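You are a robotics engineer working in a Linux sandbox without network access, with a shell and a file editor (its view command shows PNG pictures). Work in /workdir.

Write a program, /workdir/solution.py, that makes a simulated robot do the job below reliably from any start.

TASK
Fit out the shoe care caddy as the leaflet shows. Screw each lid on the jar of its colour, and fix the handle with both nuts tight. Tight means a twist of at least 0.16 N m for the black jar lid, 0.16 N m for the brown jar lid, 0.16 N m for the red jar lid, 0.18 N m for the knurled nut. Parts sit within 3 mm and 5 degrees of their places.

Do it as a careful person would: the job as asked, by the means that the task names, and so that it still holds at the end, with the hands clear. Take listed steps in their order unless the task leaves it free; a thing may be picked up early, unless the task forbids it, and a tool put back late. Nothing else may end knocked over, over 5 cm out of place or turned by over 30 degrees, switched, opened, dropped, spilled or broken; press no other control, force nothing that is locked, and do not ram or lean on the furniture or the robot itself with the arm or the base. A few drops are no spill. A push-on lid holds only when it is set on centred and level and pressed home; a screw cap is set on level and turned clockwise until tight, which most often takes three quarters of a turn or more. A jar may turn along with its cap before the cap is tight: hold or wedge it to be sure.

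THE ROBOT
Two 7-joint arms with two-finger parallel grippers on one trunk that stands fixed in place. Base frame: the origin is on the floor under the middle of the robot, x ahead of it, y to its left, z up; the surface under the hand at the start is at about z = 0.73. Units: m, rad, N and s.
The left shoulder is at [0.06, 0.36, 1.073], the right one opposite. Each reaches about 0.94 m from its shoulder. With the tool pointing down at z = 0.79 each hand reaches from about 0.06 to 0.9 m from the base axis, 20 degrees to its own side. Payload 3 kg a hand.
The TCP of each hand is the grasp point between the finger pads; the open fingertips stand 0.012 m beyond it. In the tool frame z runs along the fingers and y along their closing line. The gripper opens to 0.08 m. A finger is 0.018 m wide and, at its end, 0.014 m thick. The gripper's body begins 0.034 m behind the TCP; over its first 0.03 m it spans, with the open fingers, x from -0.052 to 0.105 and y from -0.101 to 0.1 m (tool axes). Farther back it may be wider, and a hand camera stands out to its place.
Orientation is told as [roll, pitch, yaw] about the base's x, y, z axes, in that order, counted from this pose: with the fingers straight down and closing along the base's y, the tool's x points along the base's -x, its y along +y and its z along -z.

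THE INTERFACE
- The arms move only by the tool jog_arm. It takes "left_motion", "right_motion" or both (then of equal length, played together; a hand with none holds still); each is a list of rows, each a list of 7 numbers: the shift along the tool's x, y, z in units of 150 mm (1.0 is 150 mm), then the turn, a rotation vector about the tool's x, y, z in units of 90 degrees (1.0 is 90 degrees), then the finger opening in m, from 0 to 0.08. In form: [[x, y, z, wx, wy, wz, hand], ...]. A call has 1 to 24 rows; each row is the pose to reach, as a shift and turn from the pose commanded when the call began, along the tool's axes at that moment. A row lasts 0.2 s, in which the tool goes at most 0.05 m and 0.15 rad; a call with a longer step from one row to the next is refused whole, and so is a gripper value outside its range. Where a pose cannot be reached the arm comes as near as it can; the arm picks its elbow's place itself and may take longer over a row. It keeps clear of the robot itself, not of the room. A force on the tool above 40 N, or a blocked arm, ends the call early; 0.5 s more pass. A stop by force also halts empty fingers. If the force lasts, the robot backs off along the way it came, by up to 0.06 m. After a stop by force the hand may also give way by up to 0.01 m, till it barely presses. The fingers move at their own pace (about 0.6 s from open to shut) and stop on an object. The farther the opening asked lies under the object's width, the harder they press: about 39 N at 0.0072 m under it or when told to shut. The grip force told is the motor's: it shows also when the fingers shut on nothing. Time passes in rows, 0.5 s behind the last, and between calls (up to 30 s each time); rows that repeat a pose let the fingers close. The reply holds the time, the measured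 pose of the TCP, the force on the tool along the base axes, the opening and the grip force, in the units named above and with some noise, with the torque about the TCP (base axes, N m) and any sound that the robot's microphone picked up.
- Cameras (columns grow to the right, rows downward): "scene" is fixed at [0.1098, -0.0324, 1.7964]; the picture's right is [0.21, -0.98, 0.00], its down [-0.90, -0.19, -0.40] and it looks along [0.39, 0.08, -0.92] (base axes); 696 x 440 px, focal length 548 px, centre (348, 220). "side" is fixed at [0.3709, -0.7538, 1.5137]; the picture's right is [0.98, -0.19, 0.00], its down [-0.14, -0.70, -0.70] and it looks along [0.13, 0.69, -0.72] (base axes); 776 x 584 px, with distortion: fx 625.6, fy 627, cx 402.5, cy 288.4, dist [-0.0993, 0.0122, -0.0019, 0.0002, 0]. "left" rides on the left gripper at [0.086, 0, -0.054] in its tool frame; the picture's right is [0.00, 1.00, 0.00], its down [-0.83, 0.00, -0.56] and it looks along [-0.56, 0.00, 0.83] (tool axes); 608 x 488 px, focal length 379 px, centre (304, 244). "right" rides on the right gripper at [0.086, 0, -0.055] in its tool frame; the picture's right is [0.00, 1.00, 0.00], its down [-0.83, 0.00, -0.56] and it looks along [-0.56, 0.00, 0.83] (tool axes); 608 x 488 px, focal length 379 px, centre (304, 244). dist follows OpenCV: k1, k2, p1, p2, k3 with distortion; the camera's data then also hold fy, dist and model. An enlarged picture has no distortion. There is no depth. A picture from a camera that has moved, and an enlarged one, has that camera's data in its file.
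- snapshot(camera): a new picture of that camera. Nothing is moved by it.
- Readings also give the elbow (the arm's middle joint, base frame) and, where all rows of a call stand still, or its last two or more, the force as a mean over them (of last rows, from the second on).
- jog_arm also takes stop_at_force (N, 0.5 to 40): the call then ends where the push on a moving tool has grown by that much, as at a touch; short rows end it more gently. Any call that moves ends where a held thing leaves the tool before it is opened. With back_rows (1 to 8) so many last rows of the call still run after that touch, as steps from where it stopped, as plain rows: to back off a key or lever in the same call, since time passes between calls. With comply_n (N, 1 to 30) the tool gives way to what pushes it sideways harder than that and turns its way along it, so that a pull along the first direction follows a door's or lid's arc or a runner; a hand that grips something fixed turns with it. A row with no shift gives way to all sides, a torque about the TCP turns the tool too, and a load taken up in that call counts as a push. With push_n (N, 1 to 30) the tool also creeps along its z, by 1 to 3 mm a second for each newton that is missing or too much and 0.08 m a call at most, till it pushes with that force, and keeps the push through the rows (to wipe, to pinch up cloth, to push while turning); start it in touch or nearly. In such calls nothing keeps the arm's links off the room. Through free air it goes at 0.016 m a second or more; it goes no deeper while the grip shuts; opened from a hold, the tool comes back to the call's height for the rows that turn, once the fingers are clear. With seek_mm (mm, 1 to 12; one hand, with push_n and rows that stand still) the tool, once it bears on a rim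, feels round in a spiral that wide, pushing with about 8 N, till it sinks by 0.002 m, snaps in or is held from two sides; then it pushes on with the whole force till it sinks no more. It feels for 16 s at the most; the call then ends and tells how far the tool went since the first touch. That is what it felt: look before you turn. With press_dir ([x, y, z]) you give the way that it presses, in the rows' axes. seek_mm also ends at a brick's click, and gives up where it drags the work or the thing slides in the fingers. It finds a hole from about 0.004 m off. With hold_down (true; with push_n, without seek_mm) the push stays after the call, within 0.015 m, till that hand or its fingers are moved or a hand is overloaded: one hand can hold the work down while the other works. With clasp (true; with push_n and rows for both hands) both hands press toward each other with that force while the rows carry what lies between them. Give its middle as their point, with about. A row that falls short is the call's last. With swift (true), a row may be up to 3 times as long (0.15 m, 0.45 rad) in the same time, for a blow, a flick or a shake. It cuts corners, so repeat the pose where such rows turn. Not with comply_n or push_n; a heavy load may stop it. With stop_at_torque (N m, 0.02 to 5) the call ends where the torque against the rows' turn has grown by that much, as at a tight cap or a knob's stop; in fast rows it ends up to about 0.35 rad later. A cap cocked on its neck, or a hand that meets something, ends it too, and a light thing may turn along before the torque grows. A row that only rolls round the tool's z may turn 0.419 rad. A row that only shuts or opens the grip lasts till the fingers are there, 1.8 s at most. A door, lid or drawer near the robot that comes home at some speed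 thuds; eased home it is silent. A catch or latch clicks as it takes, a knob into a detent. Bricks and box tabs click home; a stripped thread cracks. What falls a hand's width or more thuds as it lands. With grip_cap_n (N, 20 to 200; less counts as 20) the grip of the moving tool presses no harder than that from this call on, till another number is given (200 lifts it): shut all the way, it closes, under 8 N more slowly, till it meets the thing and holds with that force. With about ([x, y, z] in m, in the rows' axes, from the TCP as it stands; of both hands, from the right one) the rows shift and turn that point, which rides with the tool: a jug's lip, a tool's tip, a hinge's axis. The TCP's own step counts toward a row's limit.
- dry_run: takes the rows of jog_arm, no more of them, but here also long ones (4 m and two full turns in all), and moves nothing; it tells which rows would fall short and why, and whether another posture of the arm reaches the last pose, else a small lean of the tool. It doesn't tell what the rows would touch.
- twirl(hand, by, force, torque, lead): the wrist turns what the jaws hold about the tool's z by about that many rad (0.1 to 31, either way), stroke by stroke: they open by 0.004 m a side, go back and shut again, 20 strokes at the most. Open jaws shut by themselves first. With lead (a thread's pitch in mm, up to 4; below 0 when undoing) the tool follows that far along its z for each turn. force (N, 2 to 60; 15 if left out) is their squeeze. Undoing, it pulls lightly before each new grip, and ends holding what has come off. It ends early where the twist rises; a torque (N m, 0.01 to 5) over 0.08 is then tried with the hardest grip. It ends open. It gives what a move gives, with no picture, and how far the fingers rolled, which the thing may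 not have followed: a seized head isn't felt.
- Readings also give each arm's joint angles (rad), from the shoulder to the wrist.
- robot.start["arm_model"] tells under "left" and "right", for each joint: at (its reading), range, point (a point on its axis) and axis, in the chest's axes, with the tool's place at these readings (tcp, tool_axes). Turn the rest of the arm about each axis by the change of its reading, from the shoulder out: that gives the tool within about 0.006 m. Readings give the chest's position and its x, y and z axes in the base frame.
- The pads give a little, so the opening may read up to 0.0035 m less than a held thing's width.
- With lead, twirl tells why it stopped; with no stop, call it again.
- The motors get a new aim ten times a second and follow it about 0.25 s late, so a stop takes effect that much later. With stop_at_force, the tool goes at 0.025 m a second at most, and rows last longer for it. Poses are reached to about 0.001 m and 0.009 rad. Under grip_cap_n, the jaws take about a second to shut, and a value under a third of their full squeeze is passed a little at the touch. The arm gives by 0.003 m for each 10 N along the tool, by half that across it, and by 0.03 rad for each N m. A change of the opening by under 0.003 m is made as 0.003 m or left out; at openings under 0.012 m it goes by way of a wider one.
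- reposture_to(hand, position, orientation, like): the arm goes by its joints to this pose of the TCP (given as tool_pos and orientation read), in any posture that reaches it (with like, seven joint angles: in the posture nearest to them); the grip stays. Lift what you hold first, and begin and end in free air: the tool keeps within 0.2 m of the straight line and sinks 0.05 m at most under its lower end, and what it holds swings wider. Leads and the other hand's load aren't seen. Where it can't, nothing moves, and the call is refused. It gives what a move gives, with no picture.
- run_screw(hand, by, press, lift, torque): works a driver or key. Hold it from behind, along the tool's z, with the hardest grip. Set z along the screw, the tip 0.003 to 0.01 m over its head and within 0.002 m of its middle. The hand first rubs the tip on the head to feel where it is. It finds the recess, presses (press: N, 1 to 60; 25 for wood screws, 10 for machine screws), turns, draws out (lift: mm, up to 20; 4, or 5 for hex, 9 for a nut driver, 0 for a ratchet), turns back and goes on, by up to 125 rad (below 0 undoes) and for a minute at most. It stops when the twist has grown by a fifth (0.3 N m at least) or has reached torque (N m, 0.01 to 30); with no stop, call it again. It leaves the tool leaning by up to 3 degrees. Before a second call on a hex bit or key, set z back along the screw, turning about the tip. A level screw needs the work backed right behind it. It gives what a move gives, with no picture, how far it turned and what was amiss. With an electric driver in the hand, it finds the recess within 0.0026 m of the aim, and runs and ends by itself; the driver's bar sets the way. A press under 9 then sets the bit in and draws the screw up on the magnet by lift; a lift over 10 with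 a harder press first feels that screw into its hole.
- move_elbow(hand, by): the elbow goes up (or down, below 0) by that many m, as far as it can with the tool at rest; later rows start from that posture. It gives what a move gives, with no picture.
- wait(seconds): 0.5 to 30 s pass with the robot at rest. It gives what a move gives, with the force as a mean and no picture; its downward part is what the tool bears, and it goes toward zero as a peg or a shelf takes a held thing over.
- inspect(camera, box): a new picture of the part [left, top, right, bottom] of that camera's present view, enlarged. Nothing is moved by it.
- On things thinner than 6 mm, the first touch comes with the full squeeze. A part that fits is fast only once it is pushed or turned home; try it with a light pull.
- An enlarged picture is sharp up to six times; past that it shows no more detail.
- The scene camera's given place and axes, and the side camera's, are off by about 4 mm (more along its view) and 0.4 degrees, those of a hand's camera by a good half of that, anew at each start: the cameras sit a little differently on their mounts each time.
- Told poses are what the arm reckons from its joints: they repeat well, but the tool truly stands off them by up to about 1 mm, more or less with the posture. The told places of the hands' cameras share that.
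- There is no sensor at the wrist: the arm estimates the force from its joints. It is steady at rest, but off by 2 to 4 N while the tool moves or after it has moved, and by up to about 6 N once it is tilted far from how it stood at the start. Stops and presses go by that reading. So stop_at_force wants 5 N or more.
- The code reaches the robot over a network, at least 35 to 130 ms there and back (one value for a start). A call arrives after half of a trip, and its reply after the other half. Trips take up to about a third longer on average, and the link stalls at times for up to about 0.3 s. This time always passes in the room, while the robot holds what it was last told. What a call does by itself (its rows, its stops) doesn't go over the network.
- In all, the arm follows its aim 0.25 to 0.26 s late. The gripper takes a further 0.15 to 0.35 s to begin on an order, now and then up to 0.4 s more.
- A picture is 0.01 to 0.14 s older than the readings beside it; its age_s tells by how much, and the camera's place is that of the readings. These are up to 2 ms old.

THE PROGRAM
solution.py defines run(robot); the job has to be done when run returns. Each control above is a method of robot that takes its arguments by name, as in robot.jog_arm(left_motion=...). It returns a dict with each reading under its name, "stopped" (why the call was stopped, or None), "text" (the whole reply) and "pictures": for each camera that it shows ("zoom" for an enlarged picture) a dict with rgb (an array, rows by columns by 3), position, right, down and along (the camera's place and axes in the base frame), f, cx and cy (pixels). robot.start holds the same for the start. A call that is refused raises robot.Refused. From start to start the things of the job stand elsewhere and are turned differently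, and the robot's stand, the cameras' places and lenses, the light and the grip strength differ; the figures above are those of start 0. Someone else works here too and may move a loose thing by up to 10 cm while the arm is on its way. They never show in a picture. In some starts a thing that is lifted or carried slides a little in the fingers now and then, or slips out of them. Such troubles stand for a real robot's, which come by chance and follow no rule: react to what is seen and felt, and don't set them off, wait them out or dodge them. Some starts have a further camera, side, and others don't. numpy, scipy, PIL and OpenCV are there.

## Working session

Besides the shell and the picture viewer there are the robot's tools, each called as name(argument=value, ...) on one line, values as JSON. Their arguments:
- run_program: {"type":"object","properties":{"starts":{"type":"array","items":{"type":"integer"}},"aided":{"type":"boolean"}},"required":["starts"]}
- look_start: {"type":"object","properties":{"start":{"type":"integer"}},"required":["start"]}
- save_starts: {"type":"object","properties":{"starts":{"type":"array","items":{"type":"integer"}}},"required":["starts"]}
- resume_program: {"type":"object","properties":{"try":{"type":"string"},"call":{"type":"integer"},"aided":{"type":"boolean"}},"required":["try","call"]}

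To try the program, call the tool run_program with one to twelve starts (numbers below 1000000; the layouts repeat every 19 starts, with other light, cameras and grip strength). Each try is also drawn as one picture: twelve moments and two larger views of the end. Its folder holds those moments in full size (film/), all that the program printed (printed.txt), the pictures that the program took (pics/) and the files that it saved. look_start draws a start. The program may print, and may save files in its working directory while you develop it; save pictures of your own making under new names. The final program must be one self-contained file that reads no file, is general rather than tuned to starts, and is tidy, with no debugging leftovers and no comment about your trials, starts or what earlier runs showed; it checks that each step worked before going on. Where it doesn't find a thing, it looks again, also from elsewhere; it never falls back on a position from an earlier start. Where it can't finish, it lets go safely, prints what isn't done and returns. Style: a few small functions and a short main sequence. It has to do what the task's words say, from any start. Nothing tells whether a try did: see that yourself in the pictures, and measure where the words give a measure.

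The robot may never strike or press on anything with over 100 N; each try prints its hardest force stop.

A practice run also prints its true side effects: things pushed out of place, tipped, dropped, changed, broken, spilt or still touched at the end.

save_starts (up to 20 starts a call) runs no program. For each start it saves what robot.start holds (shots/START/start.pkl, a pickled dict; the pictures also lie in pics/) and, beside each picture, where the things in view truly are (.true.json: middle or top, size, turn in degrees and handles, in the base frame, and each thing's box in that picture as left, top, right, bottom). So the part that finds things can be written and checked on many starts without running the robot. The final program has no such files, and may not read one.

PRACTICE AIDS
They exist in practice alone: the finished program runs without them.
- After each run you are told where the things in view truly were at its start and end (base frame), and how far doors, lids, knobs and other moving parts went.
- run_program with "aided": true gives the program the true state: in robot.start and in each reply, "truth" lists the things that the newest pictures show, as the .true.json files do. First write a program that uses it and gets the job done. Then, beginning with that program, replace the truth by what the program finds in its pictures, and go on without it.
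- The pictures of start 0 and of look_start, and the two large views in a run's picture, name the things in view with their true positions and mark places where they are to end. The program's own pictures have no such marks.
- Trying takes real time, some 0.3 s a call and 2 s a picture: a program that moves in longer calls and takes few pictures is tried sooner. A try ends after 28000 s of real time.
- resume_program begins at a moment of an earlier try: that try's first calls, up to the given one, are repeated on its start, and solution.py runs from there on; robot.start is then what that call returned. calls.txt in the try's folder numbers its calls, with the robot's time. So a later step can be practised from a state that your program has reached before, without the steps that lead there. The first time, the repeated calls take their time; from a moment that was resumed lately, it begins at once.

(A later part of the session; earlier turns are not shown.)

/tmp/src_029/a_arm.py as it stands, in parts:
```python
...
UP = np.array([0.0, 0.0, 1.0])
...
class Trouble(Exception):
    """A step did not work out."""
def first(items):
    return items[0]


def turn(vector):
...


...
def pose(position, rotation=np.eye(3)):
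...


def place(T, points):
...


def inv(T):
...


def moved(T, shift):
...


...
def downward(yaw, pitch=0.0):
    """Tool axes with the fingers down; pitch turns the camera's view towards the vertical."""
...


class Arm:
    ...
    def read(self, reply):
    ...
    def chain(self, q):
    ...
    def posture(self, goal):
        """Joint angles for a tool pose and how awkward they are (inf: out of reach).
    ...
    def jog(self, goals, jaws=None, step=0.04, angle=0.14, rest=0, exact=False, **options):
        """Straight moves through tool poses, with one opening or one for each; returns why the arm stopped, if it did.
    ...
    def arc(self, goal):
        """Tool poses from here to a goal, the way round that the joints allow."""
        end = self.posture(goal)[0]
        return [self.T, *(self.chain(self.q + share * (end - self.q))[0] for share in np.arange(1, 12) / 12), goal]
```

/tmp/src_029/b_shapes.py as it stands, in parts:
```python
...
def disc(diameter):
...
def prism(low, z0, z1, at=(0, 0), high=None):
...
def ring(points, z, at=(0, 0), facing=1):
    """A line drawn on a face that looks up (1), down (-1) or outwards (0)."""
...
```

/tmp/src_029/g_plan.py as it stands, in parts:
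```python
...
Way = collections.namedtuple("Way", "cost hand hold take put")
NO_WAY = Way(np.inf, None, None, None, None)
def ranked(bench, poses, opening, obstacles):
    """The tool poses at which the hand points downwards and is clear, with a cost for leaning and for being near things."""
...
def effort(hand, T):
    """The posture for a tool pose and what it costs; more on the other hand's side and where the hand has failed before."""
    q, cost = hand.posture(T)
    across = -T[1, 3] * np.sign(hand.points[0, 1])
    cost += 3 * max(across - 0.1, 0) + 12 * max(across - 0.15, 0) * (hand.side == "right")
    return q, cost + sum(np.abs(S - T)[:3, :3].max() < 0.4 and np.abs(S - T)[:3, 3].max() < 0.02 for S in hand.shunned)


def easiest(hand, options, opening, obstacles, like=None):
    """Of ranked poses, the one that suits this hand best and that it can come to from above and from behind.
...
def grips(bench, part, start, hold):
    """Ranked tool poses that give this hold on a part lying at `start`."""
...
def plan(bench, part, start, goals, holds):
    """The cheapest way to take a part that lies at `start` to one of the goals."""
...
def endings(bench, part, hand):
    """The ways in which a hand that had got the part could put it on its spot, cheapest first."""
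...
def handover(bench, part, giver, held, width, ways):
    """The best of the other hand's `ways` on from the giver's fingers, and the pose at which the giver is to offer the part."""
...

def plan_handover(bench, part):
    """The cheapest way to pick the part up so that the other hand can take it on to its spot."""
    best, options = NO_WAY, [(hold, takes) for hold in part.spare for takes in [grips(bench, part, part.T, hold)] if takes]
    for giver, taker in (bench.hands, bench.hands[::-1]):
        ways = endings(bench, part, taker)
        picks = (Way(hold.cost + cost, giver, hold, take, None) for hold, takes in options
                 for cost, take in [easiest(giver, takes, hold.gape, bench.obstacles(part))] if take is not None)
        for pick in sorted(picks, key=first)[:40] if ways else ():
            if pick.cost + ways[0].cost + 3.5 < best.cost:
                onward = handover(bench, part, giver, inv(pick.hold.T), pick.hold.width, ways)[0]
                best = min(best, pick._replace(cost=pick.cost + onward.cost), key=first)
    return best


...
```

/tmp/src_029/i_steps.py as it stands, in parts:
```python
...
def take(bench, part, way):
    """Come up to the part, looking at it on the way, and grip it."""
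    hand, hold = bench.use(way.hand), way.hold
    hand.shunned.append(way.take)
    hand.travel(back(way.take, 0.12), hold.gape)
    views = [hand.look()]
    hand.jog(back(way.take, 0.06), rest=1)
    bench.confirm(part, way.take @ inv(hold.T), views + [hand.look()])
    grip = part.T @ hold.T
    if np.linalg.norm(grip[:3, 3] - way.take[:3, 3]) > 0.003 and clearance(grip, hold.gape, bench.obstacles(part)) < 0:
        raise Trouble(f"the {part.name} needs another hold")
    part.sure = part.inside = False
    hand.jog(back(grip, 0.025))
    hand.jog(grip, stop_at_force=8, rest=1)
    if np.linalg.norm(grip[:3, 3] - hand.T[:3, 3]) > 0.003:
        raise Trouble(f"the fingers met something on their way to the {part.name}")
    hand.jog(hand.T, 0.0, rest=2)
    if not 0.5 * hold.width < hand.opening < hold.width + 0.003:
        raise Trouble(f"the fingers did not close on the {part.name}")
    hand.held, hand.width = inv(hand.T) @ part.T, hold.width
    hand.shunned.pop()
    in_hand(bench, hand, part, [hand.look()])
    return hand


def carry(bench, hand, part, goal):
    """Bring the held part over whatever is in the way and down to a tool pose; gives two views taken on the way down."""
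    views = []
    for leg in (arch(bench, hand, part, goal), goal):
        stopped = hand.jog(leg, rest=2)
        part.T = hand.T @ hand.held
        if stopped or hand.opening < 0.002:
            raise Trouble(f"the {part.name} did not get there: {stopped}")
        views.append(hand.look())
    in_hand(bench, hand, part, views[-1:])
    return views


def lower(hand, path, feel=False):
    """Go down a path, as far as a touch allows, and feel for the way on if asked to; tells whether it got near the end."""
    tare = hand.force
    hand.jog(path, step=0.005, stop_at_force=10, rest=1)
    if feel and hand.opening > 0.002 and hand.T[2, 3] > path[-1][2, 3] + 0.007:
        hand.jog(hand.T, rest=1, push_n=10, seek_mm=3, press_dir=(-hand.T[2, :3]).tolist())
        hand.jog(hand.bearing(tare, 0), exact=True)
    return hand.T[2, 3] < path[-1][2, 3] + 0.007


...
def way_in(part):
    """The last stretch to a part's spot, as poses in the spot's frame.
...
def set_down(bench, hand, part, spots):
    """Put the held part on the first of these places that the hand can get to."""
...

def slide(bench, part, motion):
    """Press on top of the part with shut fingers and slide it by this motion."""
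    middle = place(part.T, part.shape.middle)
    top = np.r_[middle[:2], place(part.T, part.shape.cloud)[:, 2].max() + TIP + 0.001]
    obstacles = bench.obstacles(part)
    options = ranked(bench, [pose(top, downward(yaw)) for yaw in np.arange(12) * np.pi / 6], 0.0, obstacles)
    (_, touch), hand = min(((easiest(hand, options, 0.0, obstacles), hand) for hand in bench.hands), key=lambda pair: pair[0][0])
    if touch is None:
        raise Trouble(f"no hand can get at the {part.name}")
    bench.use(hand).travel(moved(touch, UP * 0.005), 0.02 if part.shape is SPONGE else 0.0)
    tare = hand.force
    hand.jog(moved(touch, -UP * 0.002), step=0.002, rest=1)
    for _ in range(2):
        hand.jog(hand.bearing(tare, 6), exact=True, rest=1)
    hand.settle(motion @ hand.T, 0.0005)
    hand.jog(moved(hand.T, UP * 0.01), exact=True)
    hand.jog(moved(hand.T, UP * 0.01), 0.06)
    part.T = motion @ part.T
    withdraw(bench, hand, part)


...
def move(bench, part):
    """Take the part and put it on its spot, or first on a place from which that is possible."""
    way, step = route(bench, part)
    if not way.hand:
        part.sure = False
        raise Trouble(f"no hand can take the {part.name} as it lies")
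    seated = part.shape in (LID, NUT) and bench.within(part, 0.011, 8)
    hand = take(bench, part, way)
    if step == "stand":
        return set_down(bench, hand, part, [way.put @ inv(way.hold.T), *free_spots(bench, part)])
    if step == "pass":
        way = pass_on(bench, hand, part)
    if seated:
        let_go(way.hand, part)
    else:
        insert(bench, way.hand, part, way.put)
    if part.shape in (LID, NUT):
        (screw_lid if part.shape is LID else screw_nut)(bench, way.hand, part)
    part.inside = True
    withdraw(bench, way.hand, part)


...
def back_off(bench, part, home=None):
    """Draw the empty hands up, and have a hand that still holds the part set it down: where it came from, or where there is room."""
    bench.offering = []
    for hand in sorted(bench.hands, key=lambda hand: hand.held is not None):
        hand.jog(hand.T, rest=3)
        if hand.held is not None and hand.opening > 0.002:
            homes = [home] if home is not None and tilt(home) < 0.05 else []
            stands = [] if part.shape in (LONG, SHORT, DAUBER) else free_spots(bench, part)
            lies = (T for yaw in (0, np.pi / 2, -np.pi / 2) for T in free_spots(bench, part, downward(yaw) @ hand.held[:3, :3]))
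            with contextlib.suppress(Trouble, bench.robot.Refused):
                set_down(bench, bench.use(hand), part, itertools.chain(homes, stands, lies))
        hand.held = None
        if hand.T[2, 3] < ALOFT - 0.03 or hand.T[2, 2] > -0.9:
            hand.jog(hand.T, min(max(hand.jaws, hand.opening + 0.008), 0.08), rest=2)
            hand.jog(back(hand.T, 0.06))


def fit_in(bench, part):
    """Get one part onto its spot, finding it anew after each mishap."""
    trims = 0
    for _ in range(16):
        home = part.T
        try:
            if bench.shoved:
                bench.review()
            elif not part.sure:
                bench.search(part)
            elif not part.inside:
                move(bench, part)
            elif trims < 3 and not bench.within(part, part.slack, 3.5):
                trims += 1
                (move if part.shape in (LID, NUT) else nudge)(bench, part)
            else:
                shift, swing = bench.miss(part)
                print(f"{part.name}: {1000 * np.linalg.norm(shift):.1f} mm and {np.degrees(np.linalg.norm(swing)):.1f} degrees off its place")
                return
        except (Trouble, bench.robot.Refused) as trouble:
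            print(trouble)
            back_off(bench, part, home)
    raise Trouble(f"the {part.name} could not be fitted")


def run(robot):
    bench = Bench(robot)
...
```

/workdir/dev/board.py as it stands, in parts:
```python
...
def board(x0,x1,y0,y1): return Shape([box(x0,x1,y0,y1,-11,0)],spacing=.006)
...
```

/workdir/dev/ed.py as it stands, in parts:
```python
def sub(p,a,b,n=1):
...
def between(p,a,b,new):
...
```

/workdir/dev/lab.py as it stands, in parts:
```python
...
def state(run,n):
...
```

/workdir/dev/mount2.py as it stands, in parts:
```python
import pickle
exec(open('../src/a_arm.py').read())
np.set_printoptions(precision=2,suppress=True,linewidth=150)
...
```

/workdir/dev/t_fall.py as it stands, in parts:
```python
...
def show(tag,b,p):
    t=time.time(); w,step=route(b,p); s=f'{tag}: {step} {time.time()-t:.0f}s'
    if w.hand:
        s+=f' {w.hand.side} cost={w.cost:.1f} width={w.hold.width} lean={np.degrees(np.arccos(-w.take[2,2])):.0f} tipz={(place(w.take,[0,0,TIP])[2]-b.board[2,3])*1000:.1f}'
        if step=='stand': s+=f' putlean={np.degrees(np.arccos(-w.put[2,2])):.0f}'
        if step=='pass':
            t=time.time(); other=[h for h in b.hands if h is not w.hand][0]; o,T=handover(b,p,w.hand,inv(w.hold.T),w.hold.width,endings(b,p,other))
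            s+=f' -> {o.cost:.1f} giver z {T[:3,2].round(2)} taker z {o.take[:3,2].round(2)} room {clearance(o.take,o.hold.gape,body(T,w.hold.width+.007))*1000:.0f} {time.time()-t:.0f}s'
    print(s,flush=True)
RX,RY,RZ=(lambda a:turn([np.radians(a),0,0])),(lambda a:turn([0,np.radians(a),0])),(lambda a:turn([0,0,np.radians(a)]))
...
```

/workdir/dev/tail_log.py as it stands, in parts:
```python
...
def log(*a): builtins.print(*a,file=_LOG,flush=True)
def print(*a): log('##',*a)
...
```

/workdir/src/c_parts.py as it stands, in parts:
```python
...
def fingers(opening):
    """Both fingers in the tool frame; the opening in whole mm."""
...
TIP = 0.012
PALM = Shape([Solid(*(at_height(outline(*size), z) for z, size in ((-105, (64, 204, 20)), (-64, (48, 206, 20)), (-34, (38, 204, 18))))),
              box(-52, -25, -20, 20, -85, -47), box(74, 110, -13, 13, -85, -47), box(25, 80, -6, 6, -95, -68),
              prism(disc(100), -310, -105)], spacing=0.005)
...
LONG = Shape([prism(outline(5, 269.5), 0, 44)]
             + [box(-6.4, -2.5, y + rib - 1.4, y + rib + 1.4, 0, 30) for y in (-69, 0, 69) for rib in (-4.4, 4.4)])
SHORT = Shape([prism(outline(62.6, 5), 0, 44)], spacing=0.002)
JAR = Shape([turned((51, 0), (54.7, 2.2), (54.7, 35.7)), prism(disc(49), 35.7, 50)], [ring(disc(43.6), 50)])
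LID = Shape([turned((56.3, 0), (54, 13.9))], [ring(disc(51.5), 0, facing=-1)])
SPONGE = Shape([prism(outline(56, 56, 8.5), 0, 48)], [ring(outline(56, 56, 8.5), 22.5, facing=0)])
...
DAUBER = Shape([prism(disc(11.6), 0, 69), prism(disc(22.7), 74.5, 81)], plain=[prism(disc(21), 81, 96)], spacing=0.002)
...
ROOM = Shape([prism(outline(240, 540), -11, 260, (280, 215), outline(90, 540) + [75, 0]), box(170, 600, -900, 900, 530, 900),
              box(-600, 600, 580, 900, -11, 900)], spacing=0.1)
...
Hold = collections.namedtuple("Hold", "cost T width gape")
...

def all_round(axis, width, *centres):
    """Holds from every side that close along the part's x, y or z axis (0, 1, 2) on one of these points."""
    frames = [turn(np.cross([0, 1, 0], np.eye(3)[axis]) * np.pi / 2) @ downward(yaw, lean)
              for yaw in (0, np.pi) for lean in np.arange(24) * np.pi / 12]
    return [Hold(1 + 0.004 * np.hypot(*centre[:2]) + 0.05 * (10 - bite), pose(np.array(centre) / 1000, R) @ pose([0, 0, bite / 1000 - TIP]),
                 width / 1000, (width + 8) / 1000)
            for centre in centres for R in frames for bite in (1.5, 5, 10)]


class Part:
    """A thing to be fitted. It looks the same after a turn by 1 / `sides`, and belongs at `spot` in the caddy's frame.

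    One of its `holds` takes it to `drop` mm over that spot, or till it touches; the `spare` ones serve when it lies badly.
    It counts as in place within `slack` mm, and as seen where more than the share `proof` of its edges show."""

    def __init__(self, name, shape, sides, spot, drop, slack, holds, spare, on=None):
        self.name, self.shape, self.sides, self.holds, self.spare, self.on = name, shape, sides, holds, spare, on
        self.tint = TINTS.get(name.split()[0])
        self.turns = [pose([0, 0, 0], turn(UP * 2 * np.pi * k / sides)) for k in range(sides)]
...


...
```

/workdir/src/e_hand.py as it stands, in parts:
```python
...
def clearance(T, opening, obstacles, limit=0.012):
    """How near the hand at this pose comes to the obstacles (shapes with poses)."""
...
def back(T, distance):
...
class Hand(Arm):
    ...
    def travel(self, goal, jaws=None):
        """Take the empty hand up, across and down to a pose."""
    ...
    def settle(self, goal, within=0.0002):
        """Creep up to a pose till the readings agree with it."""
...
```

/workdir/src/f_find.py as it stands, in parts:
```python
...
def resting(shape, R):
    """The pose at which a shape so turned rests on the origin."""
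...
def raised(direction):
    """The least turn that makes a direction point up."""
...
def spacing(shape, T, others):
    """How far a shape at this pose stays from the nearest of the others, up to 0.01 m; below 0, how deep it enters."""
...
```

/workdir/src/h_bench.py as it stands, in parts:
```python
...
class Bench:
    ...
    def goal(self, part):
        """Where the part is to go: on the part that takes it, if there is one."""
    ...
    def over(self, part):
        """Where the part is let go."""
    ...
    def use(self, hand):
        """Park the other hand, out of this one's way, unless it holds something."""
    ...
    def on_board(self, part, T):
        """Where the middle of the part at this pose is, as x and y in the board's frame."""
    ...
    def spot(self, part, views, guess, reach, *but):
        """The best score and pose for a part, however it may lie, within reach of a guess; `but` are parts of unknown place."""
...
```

```bash
cd /workdir/dev; cat > /tmp/e.py <<'E'
from ed import *
sub('c_parts.py','prism(disc(49), 35.7, 50)], [ring(disc(43.6), 50)])','prism(disc(49), 35.7, 50)],\n            [ring(disc(43.6), 50), ring(disc(54.8), 6, facing=0), ring(disc(54.8), 32, facing=0)])')
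between('c_parts.py','def all_round','class Part','''def all_round(axis, width, *centres):
    """Holds from every side that close along the part's x, y or z axis (0, 1, 2) on one of these points.

    The fingertips reach well past the point, just past it, or with a corner only."""
    frames = [turn(np.cross([0, 1, 0], np.eye(3)[axis]) * np.pi / 2) @ downward(yaw, lean)
              for yaw in (0, np.pi) for lean in np.arange(24) * np.pi / 12]
    return [Hold(1 + 0.004 * np.hypot(*centre[:2]) + 0.05 * (10 - bite + abs(side)),
                 pose(np.array(centre) / 1000, R) @ pose([side / 1000, 0, bite / 1000 - TIP]), width / 1000, (width + 8) / 1000)
            for centre in centres for R in frames for side, bite in ((0, 10), (0, 5), (0, 1.5), (8, 1), (-8, 1))]


''')
sub('a_arm.py','np.arange(1, 12) / 12','np.arange(1, 24) / 24')
sub('g_plan.py','''    q, cost = hand.posture(T)
    across = -T[1, 3] * np.sign(hand.points[0, 1])
    cost += 3 * max(across - 0.1, 0) + 12 * max(across - 0.15, 0) * (hand.side == "right")
''','''    q, cost = hand.posture(T)
    cost += np.interp(T[1, 3], [0.1, 0.15, 0.24], [0, 0.15, 1.5], right=np.inf) if hand.side == "right" else np.interp(T[1, 3], [-0.3, -0.1], [0.6, 0], left=np.inf)
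''')
between('g_plan.py','def plan_handover',None,'''def picks(bench, part):
    """The ways in which a hand can pick the part up at all, cheapest first."""
    options = [(hold, takes) for hold in part.spare for takes in [grips(bench, part, part.T, hold)] if takes]
    options = sorted(options, key=lambda option: option[0].cost + option[1][0][0])[:150]
    ways = (Way(hold.cost + cost, hand, hold, take, None) for hold, takes in options for hand in bench.hands
            for cost, take in [easiest(hand, takes, hold.gape, bench.obstacles(part))])
    return sorted((way for way in ways if way.take is not None), key=first)


def plan_handover(bench, part, options):
    """The best of these picks from which the other hand can take the part on to its spot."""
    best = NO_WAY
    for giver, taker in (bench.hands, bench.hands[::-1]):
        ways = endings(bench, part, taker)
        for pick in [pick for pick in options if pick.hand is giver and ways][:40]:
            if pick.cost + ways[0].cost + 3.5 < best.cost:
                onward = handover(bench, part, giver, inv(pick.hold.T), pick.hold.width, ways)[0]
                best = min(best, pick._replace(cost=pick.cost + onward.cost), key=first)
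    return best


def cells(points):
    return np.clip((points[:, :2] + [0.2, 0.8]) / 0.004, 0, 399).astype(np.int32)


def relief(bench, part):
    """A map of how high things stand, widened for safety."""
    heights = np.full((400, 400), bench.board[2, 3] + 0.03, np.float32)
    for shape, T in bench.obstacles(part)[2:]:
        for corners in (place(T, solid.corners) for solid in shape.solids):
            patch = cv2.fillConvexPoly(np.zeros_like(heights), cv2.convexHull(cells(corners)[:, ::-1].copy()), corners[:, 2].max())
            heights = np.maximum(heights, patch)
    return cv2.dilate(heights, np.ones((7, 7)))


def arch(bench, hand, part, goal):
    """Tool poses that take the held part to above a tool pose: low, so round tall things rather than over them."""
    heights, direct = relief(bench, part), hand.arc(goal)
    points = np.vstack([place(hand.held, part.shape.cloud), fingers(round(hand.opening * 1000)).cloud, PALM.cloud])
    bulge, paths = np.minimum(2.5 * np.sin(np.linspace(0, np.pi, len(direct))), 1), []
    for aside in (0, -0.03, -0.06, -0.09, -0.12, -0.15, 0.05, 0.1):
        path = [moved(T, aside * share * bench.board[:3, 0]) for T, share in zip(direct, bulge)]
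        need = [T[2, 3] + 0.014 + np.max(heights[tuple(cells(cloud).T)] - cloud[:, 2]) for T in path for cloud in [place(T, points)]]
        need[0], need[-1] = max(need[0], hand.T[2, 3]), max(need[-1], goal[2, 3])
        need = [min(max(need[:k + 2]), max(need[max(k - 1, 0):])) for k in range(len(path))]
        path = [moved(T, UP * (height - T[2, 3])) for T, height in zip(path, need)]
        if aside == 0 or all(hand.posture(T)[1] < 1.5 and clearance(T, 0.08, [(ROOM, bench.board)]) > 0 for T in path[3:-3:3]):
            paths.append((max(need) + np.mean(need) + 0.15 * abs(aside), path))
    return min(paths, key=first)[1]


def free_spots(bench, part, R=np.eye(3)):
    """Poses on the front of the board at which the part, turned by R, has room."""
    for y, x in itertools.product((0, 0.055, -0.055, 0.17, -0.17, 0.25, 0.33), (-0.125, -0.188)):
        T = bench.board @ pose([x, y, 0]) @ resting(part.shape, R)
        if spacing(part.shape, T, bench.obstacles(part)[2:]) > 0.008:
            yield T


def flat_spots(bench, part):
    """Free poses at which the part rests on the side that is lowest now, those first at which it lies along the board."""
    axis = np.argmax(np.abs(part.T[2, :3]))
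    turns = [turn(UP * yaw) @ raised(np.eye(3)[axis] * np.sign(part.T[2, axis])) for yaw in np.arange(4) * np.pi / 2]
    return (T for R in sorted(turns, key=lambda R: np.ptp(part.shape.cloud @ R[0])) for T in free_spots(bench, part, R))


def roomier(bench, part):
    """The level shift, of those that are free for the part, that gives most room to take it from above."""
    obstacles = bench.obstacles(part)
    poses = [(T, hold.gape) for hold in part.spare for S in part.turns[:4] for T in [part.T @ S @ hold.T] if T[2, 2] < -0.85]

    def room(shift):
        outwards = np.linalg.norm(bench.on_board(part, moved(part.T, shift)) + [0.06, 0])
        return np.mean([max(clearance(moved(T, shift + UP * 0.005), gape, obstacles, 0.004), 0) for T, gape in poses[::3]] + [0]) - 0.001 * outwards

    shifts = (bench.board[:3, :3] @ [x, y, 0] / 1000 for x in (0, -7, 7, -15, 15, -30, 30, -60, 60) for y in (0, -12, 12, -30, 30, -60, 60) if x or y)
    free = [shift for shift in shifts if all(spacing(part.shape, moved(part.T, share * shift + UP * 0.003), obstacles) > -0.001 for share in (0.3, 0.6, 1))]
    return max(free, key=room, default=None)


def route(bench, part):
    """A way for the part and what follows the take.

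    That is to "insert" it, to "stand" it where it can be taken better, to "pass" it to the other hand, or to "lay" it in a free place."""
    way = plan(bench, part, part.T, [bench.over(part)], part.holds)
    if way.hand:
        return way, "insert"
    if part.shape not in (LONG, SHORT, DAUBER):
        spots = (T for T in free_spots(bench, part) if plan(bench, part, T, [bench.over(part)], part.holds).hand)
        way = plan(bench, part, part.T, list(itertools.islice(spots, 3)), part.holds + part.spare)
    if way.hand:
        return way, "stand"
    options = picks(bench, part)
    way = plan_handover(bench, part, options)
    return (way, "pass") if way.hand else ((options + [NO_WAY])[0], "lay")
''')
sub('i_steps.py','''        stopped = hand.jog(leg, rest=2)''','''        stopped = hand.jog(leg, step=0.025, rest=2)''')
sub('i_steps.py','''    hand.jog(back(grip, 0.025))
    hand.jog(grip, stop_at_force=8, rest=1)
''','''    hand.jog([back(grip, 0.04), grip], stop_at_force=8, rest=1)
''')
between('i_steps.py','def slide(','    tare = hand.force','''def slide(bench, part, motion):
    """Press on top of the part with the fingertips and slide it by this motion."""
    middle, obstacles, opening = place(part.T, part.shape.middle), bench.obstacles(part), 0.02 if part.shape is SPONGE else 0.0
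    columns = ((pose(middle + UP * height, downward(yaw)) for height in np.arange(TIP, 0.1, 0.0005)) for yaw in np.arange(12) * np.pi / 6)
    poses = [next(T for T in column if clearance(T, opening, [(part.shape, part.T)]) > 0.001) for column in columns]
    options = ranked(bench, [T for T in poses if clearance(motion @ T, opening, obstacles) > 0], opening, obstacles)
    (_, touch), hand = min(((easiest(hand, options, opening, obstacles), hand) for hand in bench.hands), key=lambda pair: pair[0][0])
    if touch is None:
        raise Trouble(f"no hand can get at the {part.name}")
    bench.use(hand).travel(moved(touch, UP * 0.06), opening)
    hand.jog(moved(touch, UP * 0.005), stop_at_force=8, rest=2)
''')
sub('i_steps.py','''    hand.jog(moved(touch, -UP * 0.002), step=0.002, rest=1)
''','''    hand.jog(moved(hand.T, -UP * 0.007), step=0.002, rest=1)
''')
sub('i_steps.py','''    hand.settle(motion @ hand.T, 0.0005)
''','''    goal = motion @ hand.T
    hand.jog(goal, step=0.005, stop_at_force=15, rest=1) or hand.settle(goal, 0.0005)
''')
sub('i_steps.py','''    if not way.hand:
        part.sure = False
        raise Trouble(f"no hand can take the {part.name} as it lies")
''','''    if not way.hand:
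        shift, part.sure = roomier(bench, part), False
        if shift is None:
            raise Trouble(f"no hand can take the {part.name} as it lies")
        return slide(bench, part, pose(shift))
''')
sub('i_steps.py','''    if step == "pass":''','''    if step == "lay":
        return set_down(bench, hand, part, flat_spots(bench, part))
    if step == "pass":''')
between('i_steps.py','''            lies = (T''','''            with contextlib''','')
sub('i_steps.py','itertools.chain(homes, stands, lies)','itertools.chain(homes, stands, flat_spots(bench, part))')
sub('i_steps.py','''    trims = 0
    for _ in range(16):''','''    trims, troubles = 0, collections.Counter()
    for _ in range(20):''')
sub('i_steps.py','''            back_off(bench, part, home)
''','''            back_off(bench, part, home)
            troubles[str(trouble)] += 1
            if troubles[str(trouble)] > (1 if "not to be seen" in str(trouble) else 4):
                break
''')
E
export PYTHONPATH=.:$PYTHONPATH OMP_NUM_THREADS=1 OPENBLAS_NUM_THREADS=1; python3 /tmp/e.py; python3 - <<'E'
s=open('t_fall.py').read()
s=s.replace("    print(s,flush=True)","    else: t=time.time(); r=roomier(b,p); s+=f' drag {None if r is None else (r*1000).round()} {time.time()-t:.0f}s'\n    print(s,flush=True)")
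open('t_fall.py','w').write(s)
E
cat > /tmp/t.py <<'E'
from lab import *
for run in ('029_start57','029_start58'):
    ns=sorted(int(os.path.basename(f)[:-4]) for f in glob.glob(f'/workdir/runs/{run}/st/[0-9]*.pkl')); L=open(f'/workdir/runs/{run}/log.txt').read()
    import re
    for k,n in enumerate(int(x) for x in re.findall(r'STATE (\d+)',L)):
        b=state(run,n); p=b.parts[k]
        if k in (2,3,5,8,9,14,15): continue
        w=plan(b,p,p.T,[b.over(p)],p.holds); h=w.hand
        if not h: print(p.name,'no direct'); continue
        h.T=w.take; h.q=h.posture(w.take)[0]; h.held=inv(w.hold.T); h.opening=w.hold.width; t=time.time()
        facing=min(p.turns,key=lambda S:np.linalg.norm((b.goal(p)@S-w.put@h.held)[:3,:3]))
        path=arch(b,h,p,b.goal(p)@way_in(p)[0]@facing@inv(h.held))
        print(p.name,h.side,f'{time.time()-t:.1f}s',[tuple((place(inv(b.board)@T@h.held,[0,0,0])*1000).round().astype(int).tolist()) for T in path[::4]])
E
python3 t_fall.py a > /tmp/a.txt 2>&1 & python3 /tmp/t.py; wait; cat /tmp/a.txt
```

```text
long divider right 0.4s [(-125, 0, 44), (-194, 3, 44), (-172, 5, 44), (-150, 5, 44), (-128, 5, 44), (-107, 3, 54), (4, 0, 156)]
short divider right 0.4s [(-98, -247, 44), (-100, -202, 58), (-79, -152, 89), (-64, -100, 65), (-56, -45, 65), (-56, 12, 65), (-33, 68, 65)]
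black jar left 0.3s [(54, 392, 64), (-41, 340, 73), (-50, 289, 72), (-62, 240, 71), (-79, 192, 70), (-98, 147, 76), (-32, 103, 132)]
red jar left 0.3s [(-193, 403, 49), (-190, 345, 49), (-142, 276, 49), (-109, 202, 50), (-90, 124, 75), (-84, 45, 74), (-30, -34, 72)]
black lid left 0.3s [(88, 248, 45), (-78, 220, 44), (-95, 193, 54), (-114, 168, 57), (-135, 145, 79), (-157, 123, 79), (-31, 104, 132)]
sponge right 0.3s [(156, -292, 45), (232, -252, 46), (206, -215, 46), (176, -181, 45), (143, -151, 49), (107, -126, 73), (-30, -104, 156)]
brush right 0.4s [(20, -382, 44), (138, -332, 44), (149, -279, 44), (155, -223, 44), (155, -167, 44), (148, -110, 44), (34, -54, 132)]
dauber block right 0.4s [(-13, -246, 44), (-107, -198, 54), (-88, -145, 74), (-76, -90, 75), (-72, -33, 75), (-74, 25, 75), (35, 84, 155)]
black dauber right 0.3s [(-179, -228, 44), (-234, -186, 44), (-178, -134, 44), (-135, -76, 44), (-104, -13, 44), (-87, 52, 54), (36, 117, 131)]
handle right 0.4s [(-183, 0, 44), (-240, 7, 44), (-207, 12, 44), (-176, 14, 44), (-145, 12, 44), (-116, 7, 51), (0, -1, 162)]
nut no direct
nut left 0.3s [(-226, 307, 44), (-111, 299, 45), (-20, 260, 142), (42, 191, 143), (68, 97, 143), (55, -17, 142), (0, -142, 164)]
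long divider right 0.3s [(-126, 0, 44), (-254, 3, 44), (-232, 5, 44), (-210, 5, 44), (-188, 5, 44), (-167, 3, 44), (4, 0, 132)]
short divider right 0.4s [(-95, -207, 44), (-101, -168, 66), (-83, -126, 66), (-69, -80, 65), (-61, -32, 65), (-59, 18, 65), (-34, 69, 65)]
black jar left 0.3s [(60, 398, 52), (-34, 343, 71), (-43, 290, 71), (-57, 240, 70), (-75, 191, 70), (-96, 146, 74), (-30, 102, 131)]
red jar left 0.3s [(-134, 329, 44), (-183, 279, 44), (-151, 222, 44), (-128, 161, 44), (-115, 97, 44), (-113, 31, 54), (-30, -35, 72)]
black lid left 0.3s [(98, 263, 44), (-68, 232, 44), (-87, 203, 44), (-108, 175, 80), (-130, 149, 80), (-154, 125, 80), (-29, 104, 156)]
sponge right 0.3s [(127, -5, 53), (162, -19, 53), (143, -34, 52), (119, -51, 52), (90, -68, 56), (57, -86, 66), (-30, -104, 156)]
brush right 0.4s [(6, -353, 45), (124, -308, 45), (137, -259, 45), (145, -209, 45), (147, -158, 45), (144, -106, 45), (35, -54, 131)]
dauber block right 0.4s [(-9, -246, 45), (-105, -198, 53), (-87, -147, 73), (-76, -91, 74), (-71, -34, 74), (-74, 25, 74), (36, 85, 155)]
black dauber right 0.3s [(-179, -223, 44), (-121, -174, 44), (-71, -120, 69), (-30, -63, 74), (1, -3, 74), (23, 57, 74), (35, 117, 131)]
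handle right 0.4s [(-183, 0, 44), (-240, 8, 44), (-208, 13, 44), (-176, 14, 44), (-145, 12, 44), (-116, 7, 51), (0, -1, 161)]
nut left 0.3s [(-214, 259, 43), (-262, 235, 43), (-222, 212, 43), (-183, 191, 43), (-148, 172, 44), (-116, 156, 81), (1, 142, 163)]
nut no direct
short board: lay 13s right cost=2.2 width=0.044 lean=0 tipz=1.1
short board2: lay 9s right cost=2.7 width=0.044 lean=0 tipz=1.7
short caddy: pass 16s right cost=5.5 width=0.063 lean=0 tipz=9.0 -> 3.3 giver z [ 0.    0.71 -0.71] taker z [-0.   -0.71 -0.71] room 12 7s
short caddyend: lay 6s drag [ 0. 60. -0.] 8s
short lean: pass 27s right cost=5.7 width=0.063 lean=10 tipz=14.3 -> 3.5 giver z [-0.25  0.87 -0.43] taker z [-0.25 -0.87 -0.43] room 12 7s
short back: pass 14s right cost=6.0 width=0.063 lean=0 tipz=9.0 -> 3.3 giver z [ 0.    0.71 -0.71] taker z [-0.   -0.71 -0.71] room 12 7s
short end: pass 34s right cost=5.1 width=0.005 lean=0 tipz=21.4 -> 3.3 giver z [ 0.    0.71 -0.71] taker z [-0.   -0.71 -0.71] room 12 7s
long board: lay 1s drag [-15. -12.   0.] 10s
long caddy: lay 1s drag [-7.  0.  0.] 0s
long caddy2: lay 1s drag [-7.  0.  0.] 0s
long lean: lay 2s drag [ 7. -0. -0.] 0s
long top: pass 22s left cost=8.3 width=0.044 lean=15 tipz=41.0 -> 5.6 giver z [-0.35 -0.71 -0.61] taker z [-0.35  0.71 -0.61] room 3 2s
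```

```bash
cd /workdir; ls; ls src dev; wc -l src/*.py; cat dev/mk.sh
```

```text
__pycache__
dev
pics
runs
shots
solution.py
src
start0
truth_all.txt
dev:
ba.py
ba_caddy.py
ba_caddy2.py
ba_caddy3.py
board.py
cache_0.pkl
cache_1.pkl
cache_10.pkl
cache_11.pkl
cache_13.pkl
cache_14.pkl
cache_15.pkl
cache_16.pkl
cache_17.pkl
cache_2.pkl
cache_3.pkl
cache_4.pkl
cache_5.pkl
cache_6.pkl
cache_7.pkl
cache_8.pkl
cache_9.pkl
dims.py
dims2.py
dims3.py
dims4.py
dims5.py
dims6.py
drop.txt
e_cal.pkl
e_right0.npy
ed.py
fing.py
geo.py
grid.py
lab.py
lg.sh
lib0.py
lsq.py
mk.sh
mount.py
mount2.py
new_find.py
pics.py
sheet.py
spread.py
t1.py
t_caddy.py
t_cal.py
t_case.py
t_col.py
t_fall.py
t_find.py
t_find2.py
t_find3.py
t_find4.py
t_ik.py
t_nut.py
t_nut2.py
t_plan.py
t_route.py
t_show.py
t_spot.py
t_surv.py
tail_cal.py
tail_data.py
tail_drop.py
tail_log.py
tail_skip.py
tail_survey.py
tail_sv2.py
tail_x0.py
tail_x1.py
tail_x2.py
tail_x3.py

src:
a_arm.py
b_shapes.py
c_parts.py
d_vision.py
e_hand.py
f_find.py
g_plan.py
h_bench.py
i_steps.py
  174 src/a_arm.py
  113 src/b_shapes.py
  118 src/c_parts.py
  119 src/d_vision.py
  102 src/e_hand.py
  259 src/f_find.py
  199 src/g_plan.py
  191 src/h_bench.py
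  359 src/i_steps.py
 1634 total
#!/bin/bash
cd /workdir; cat src/*.py $(for t in "$@"; do echo dev/tail_$t.py; done) > solution.py; python3 -m py_compile solution.py && echo ok
```

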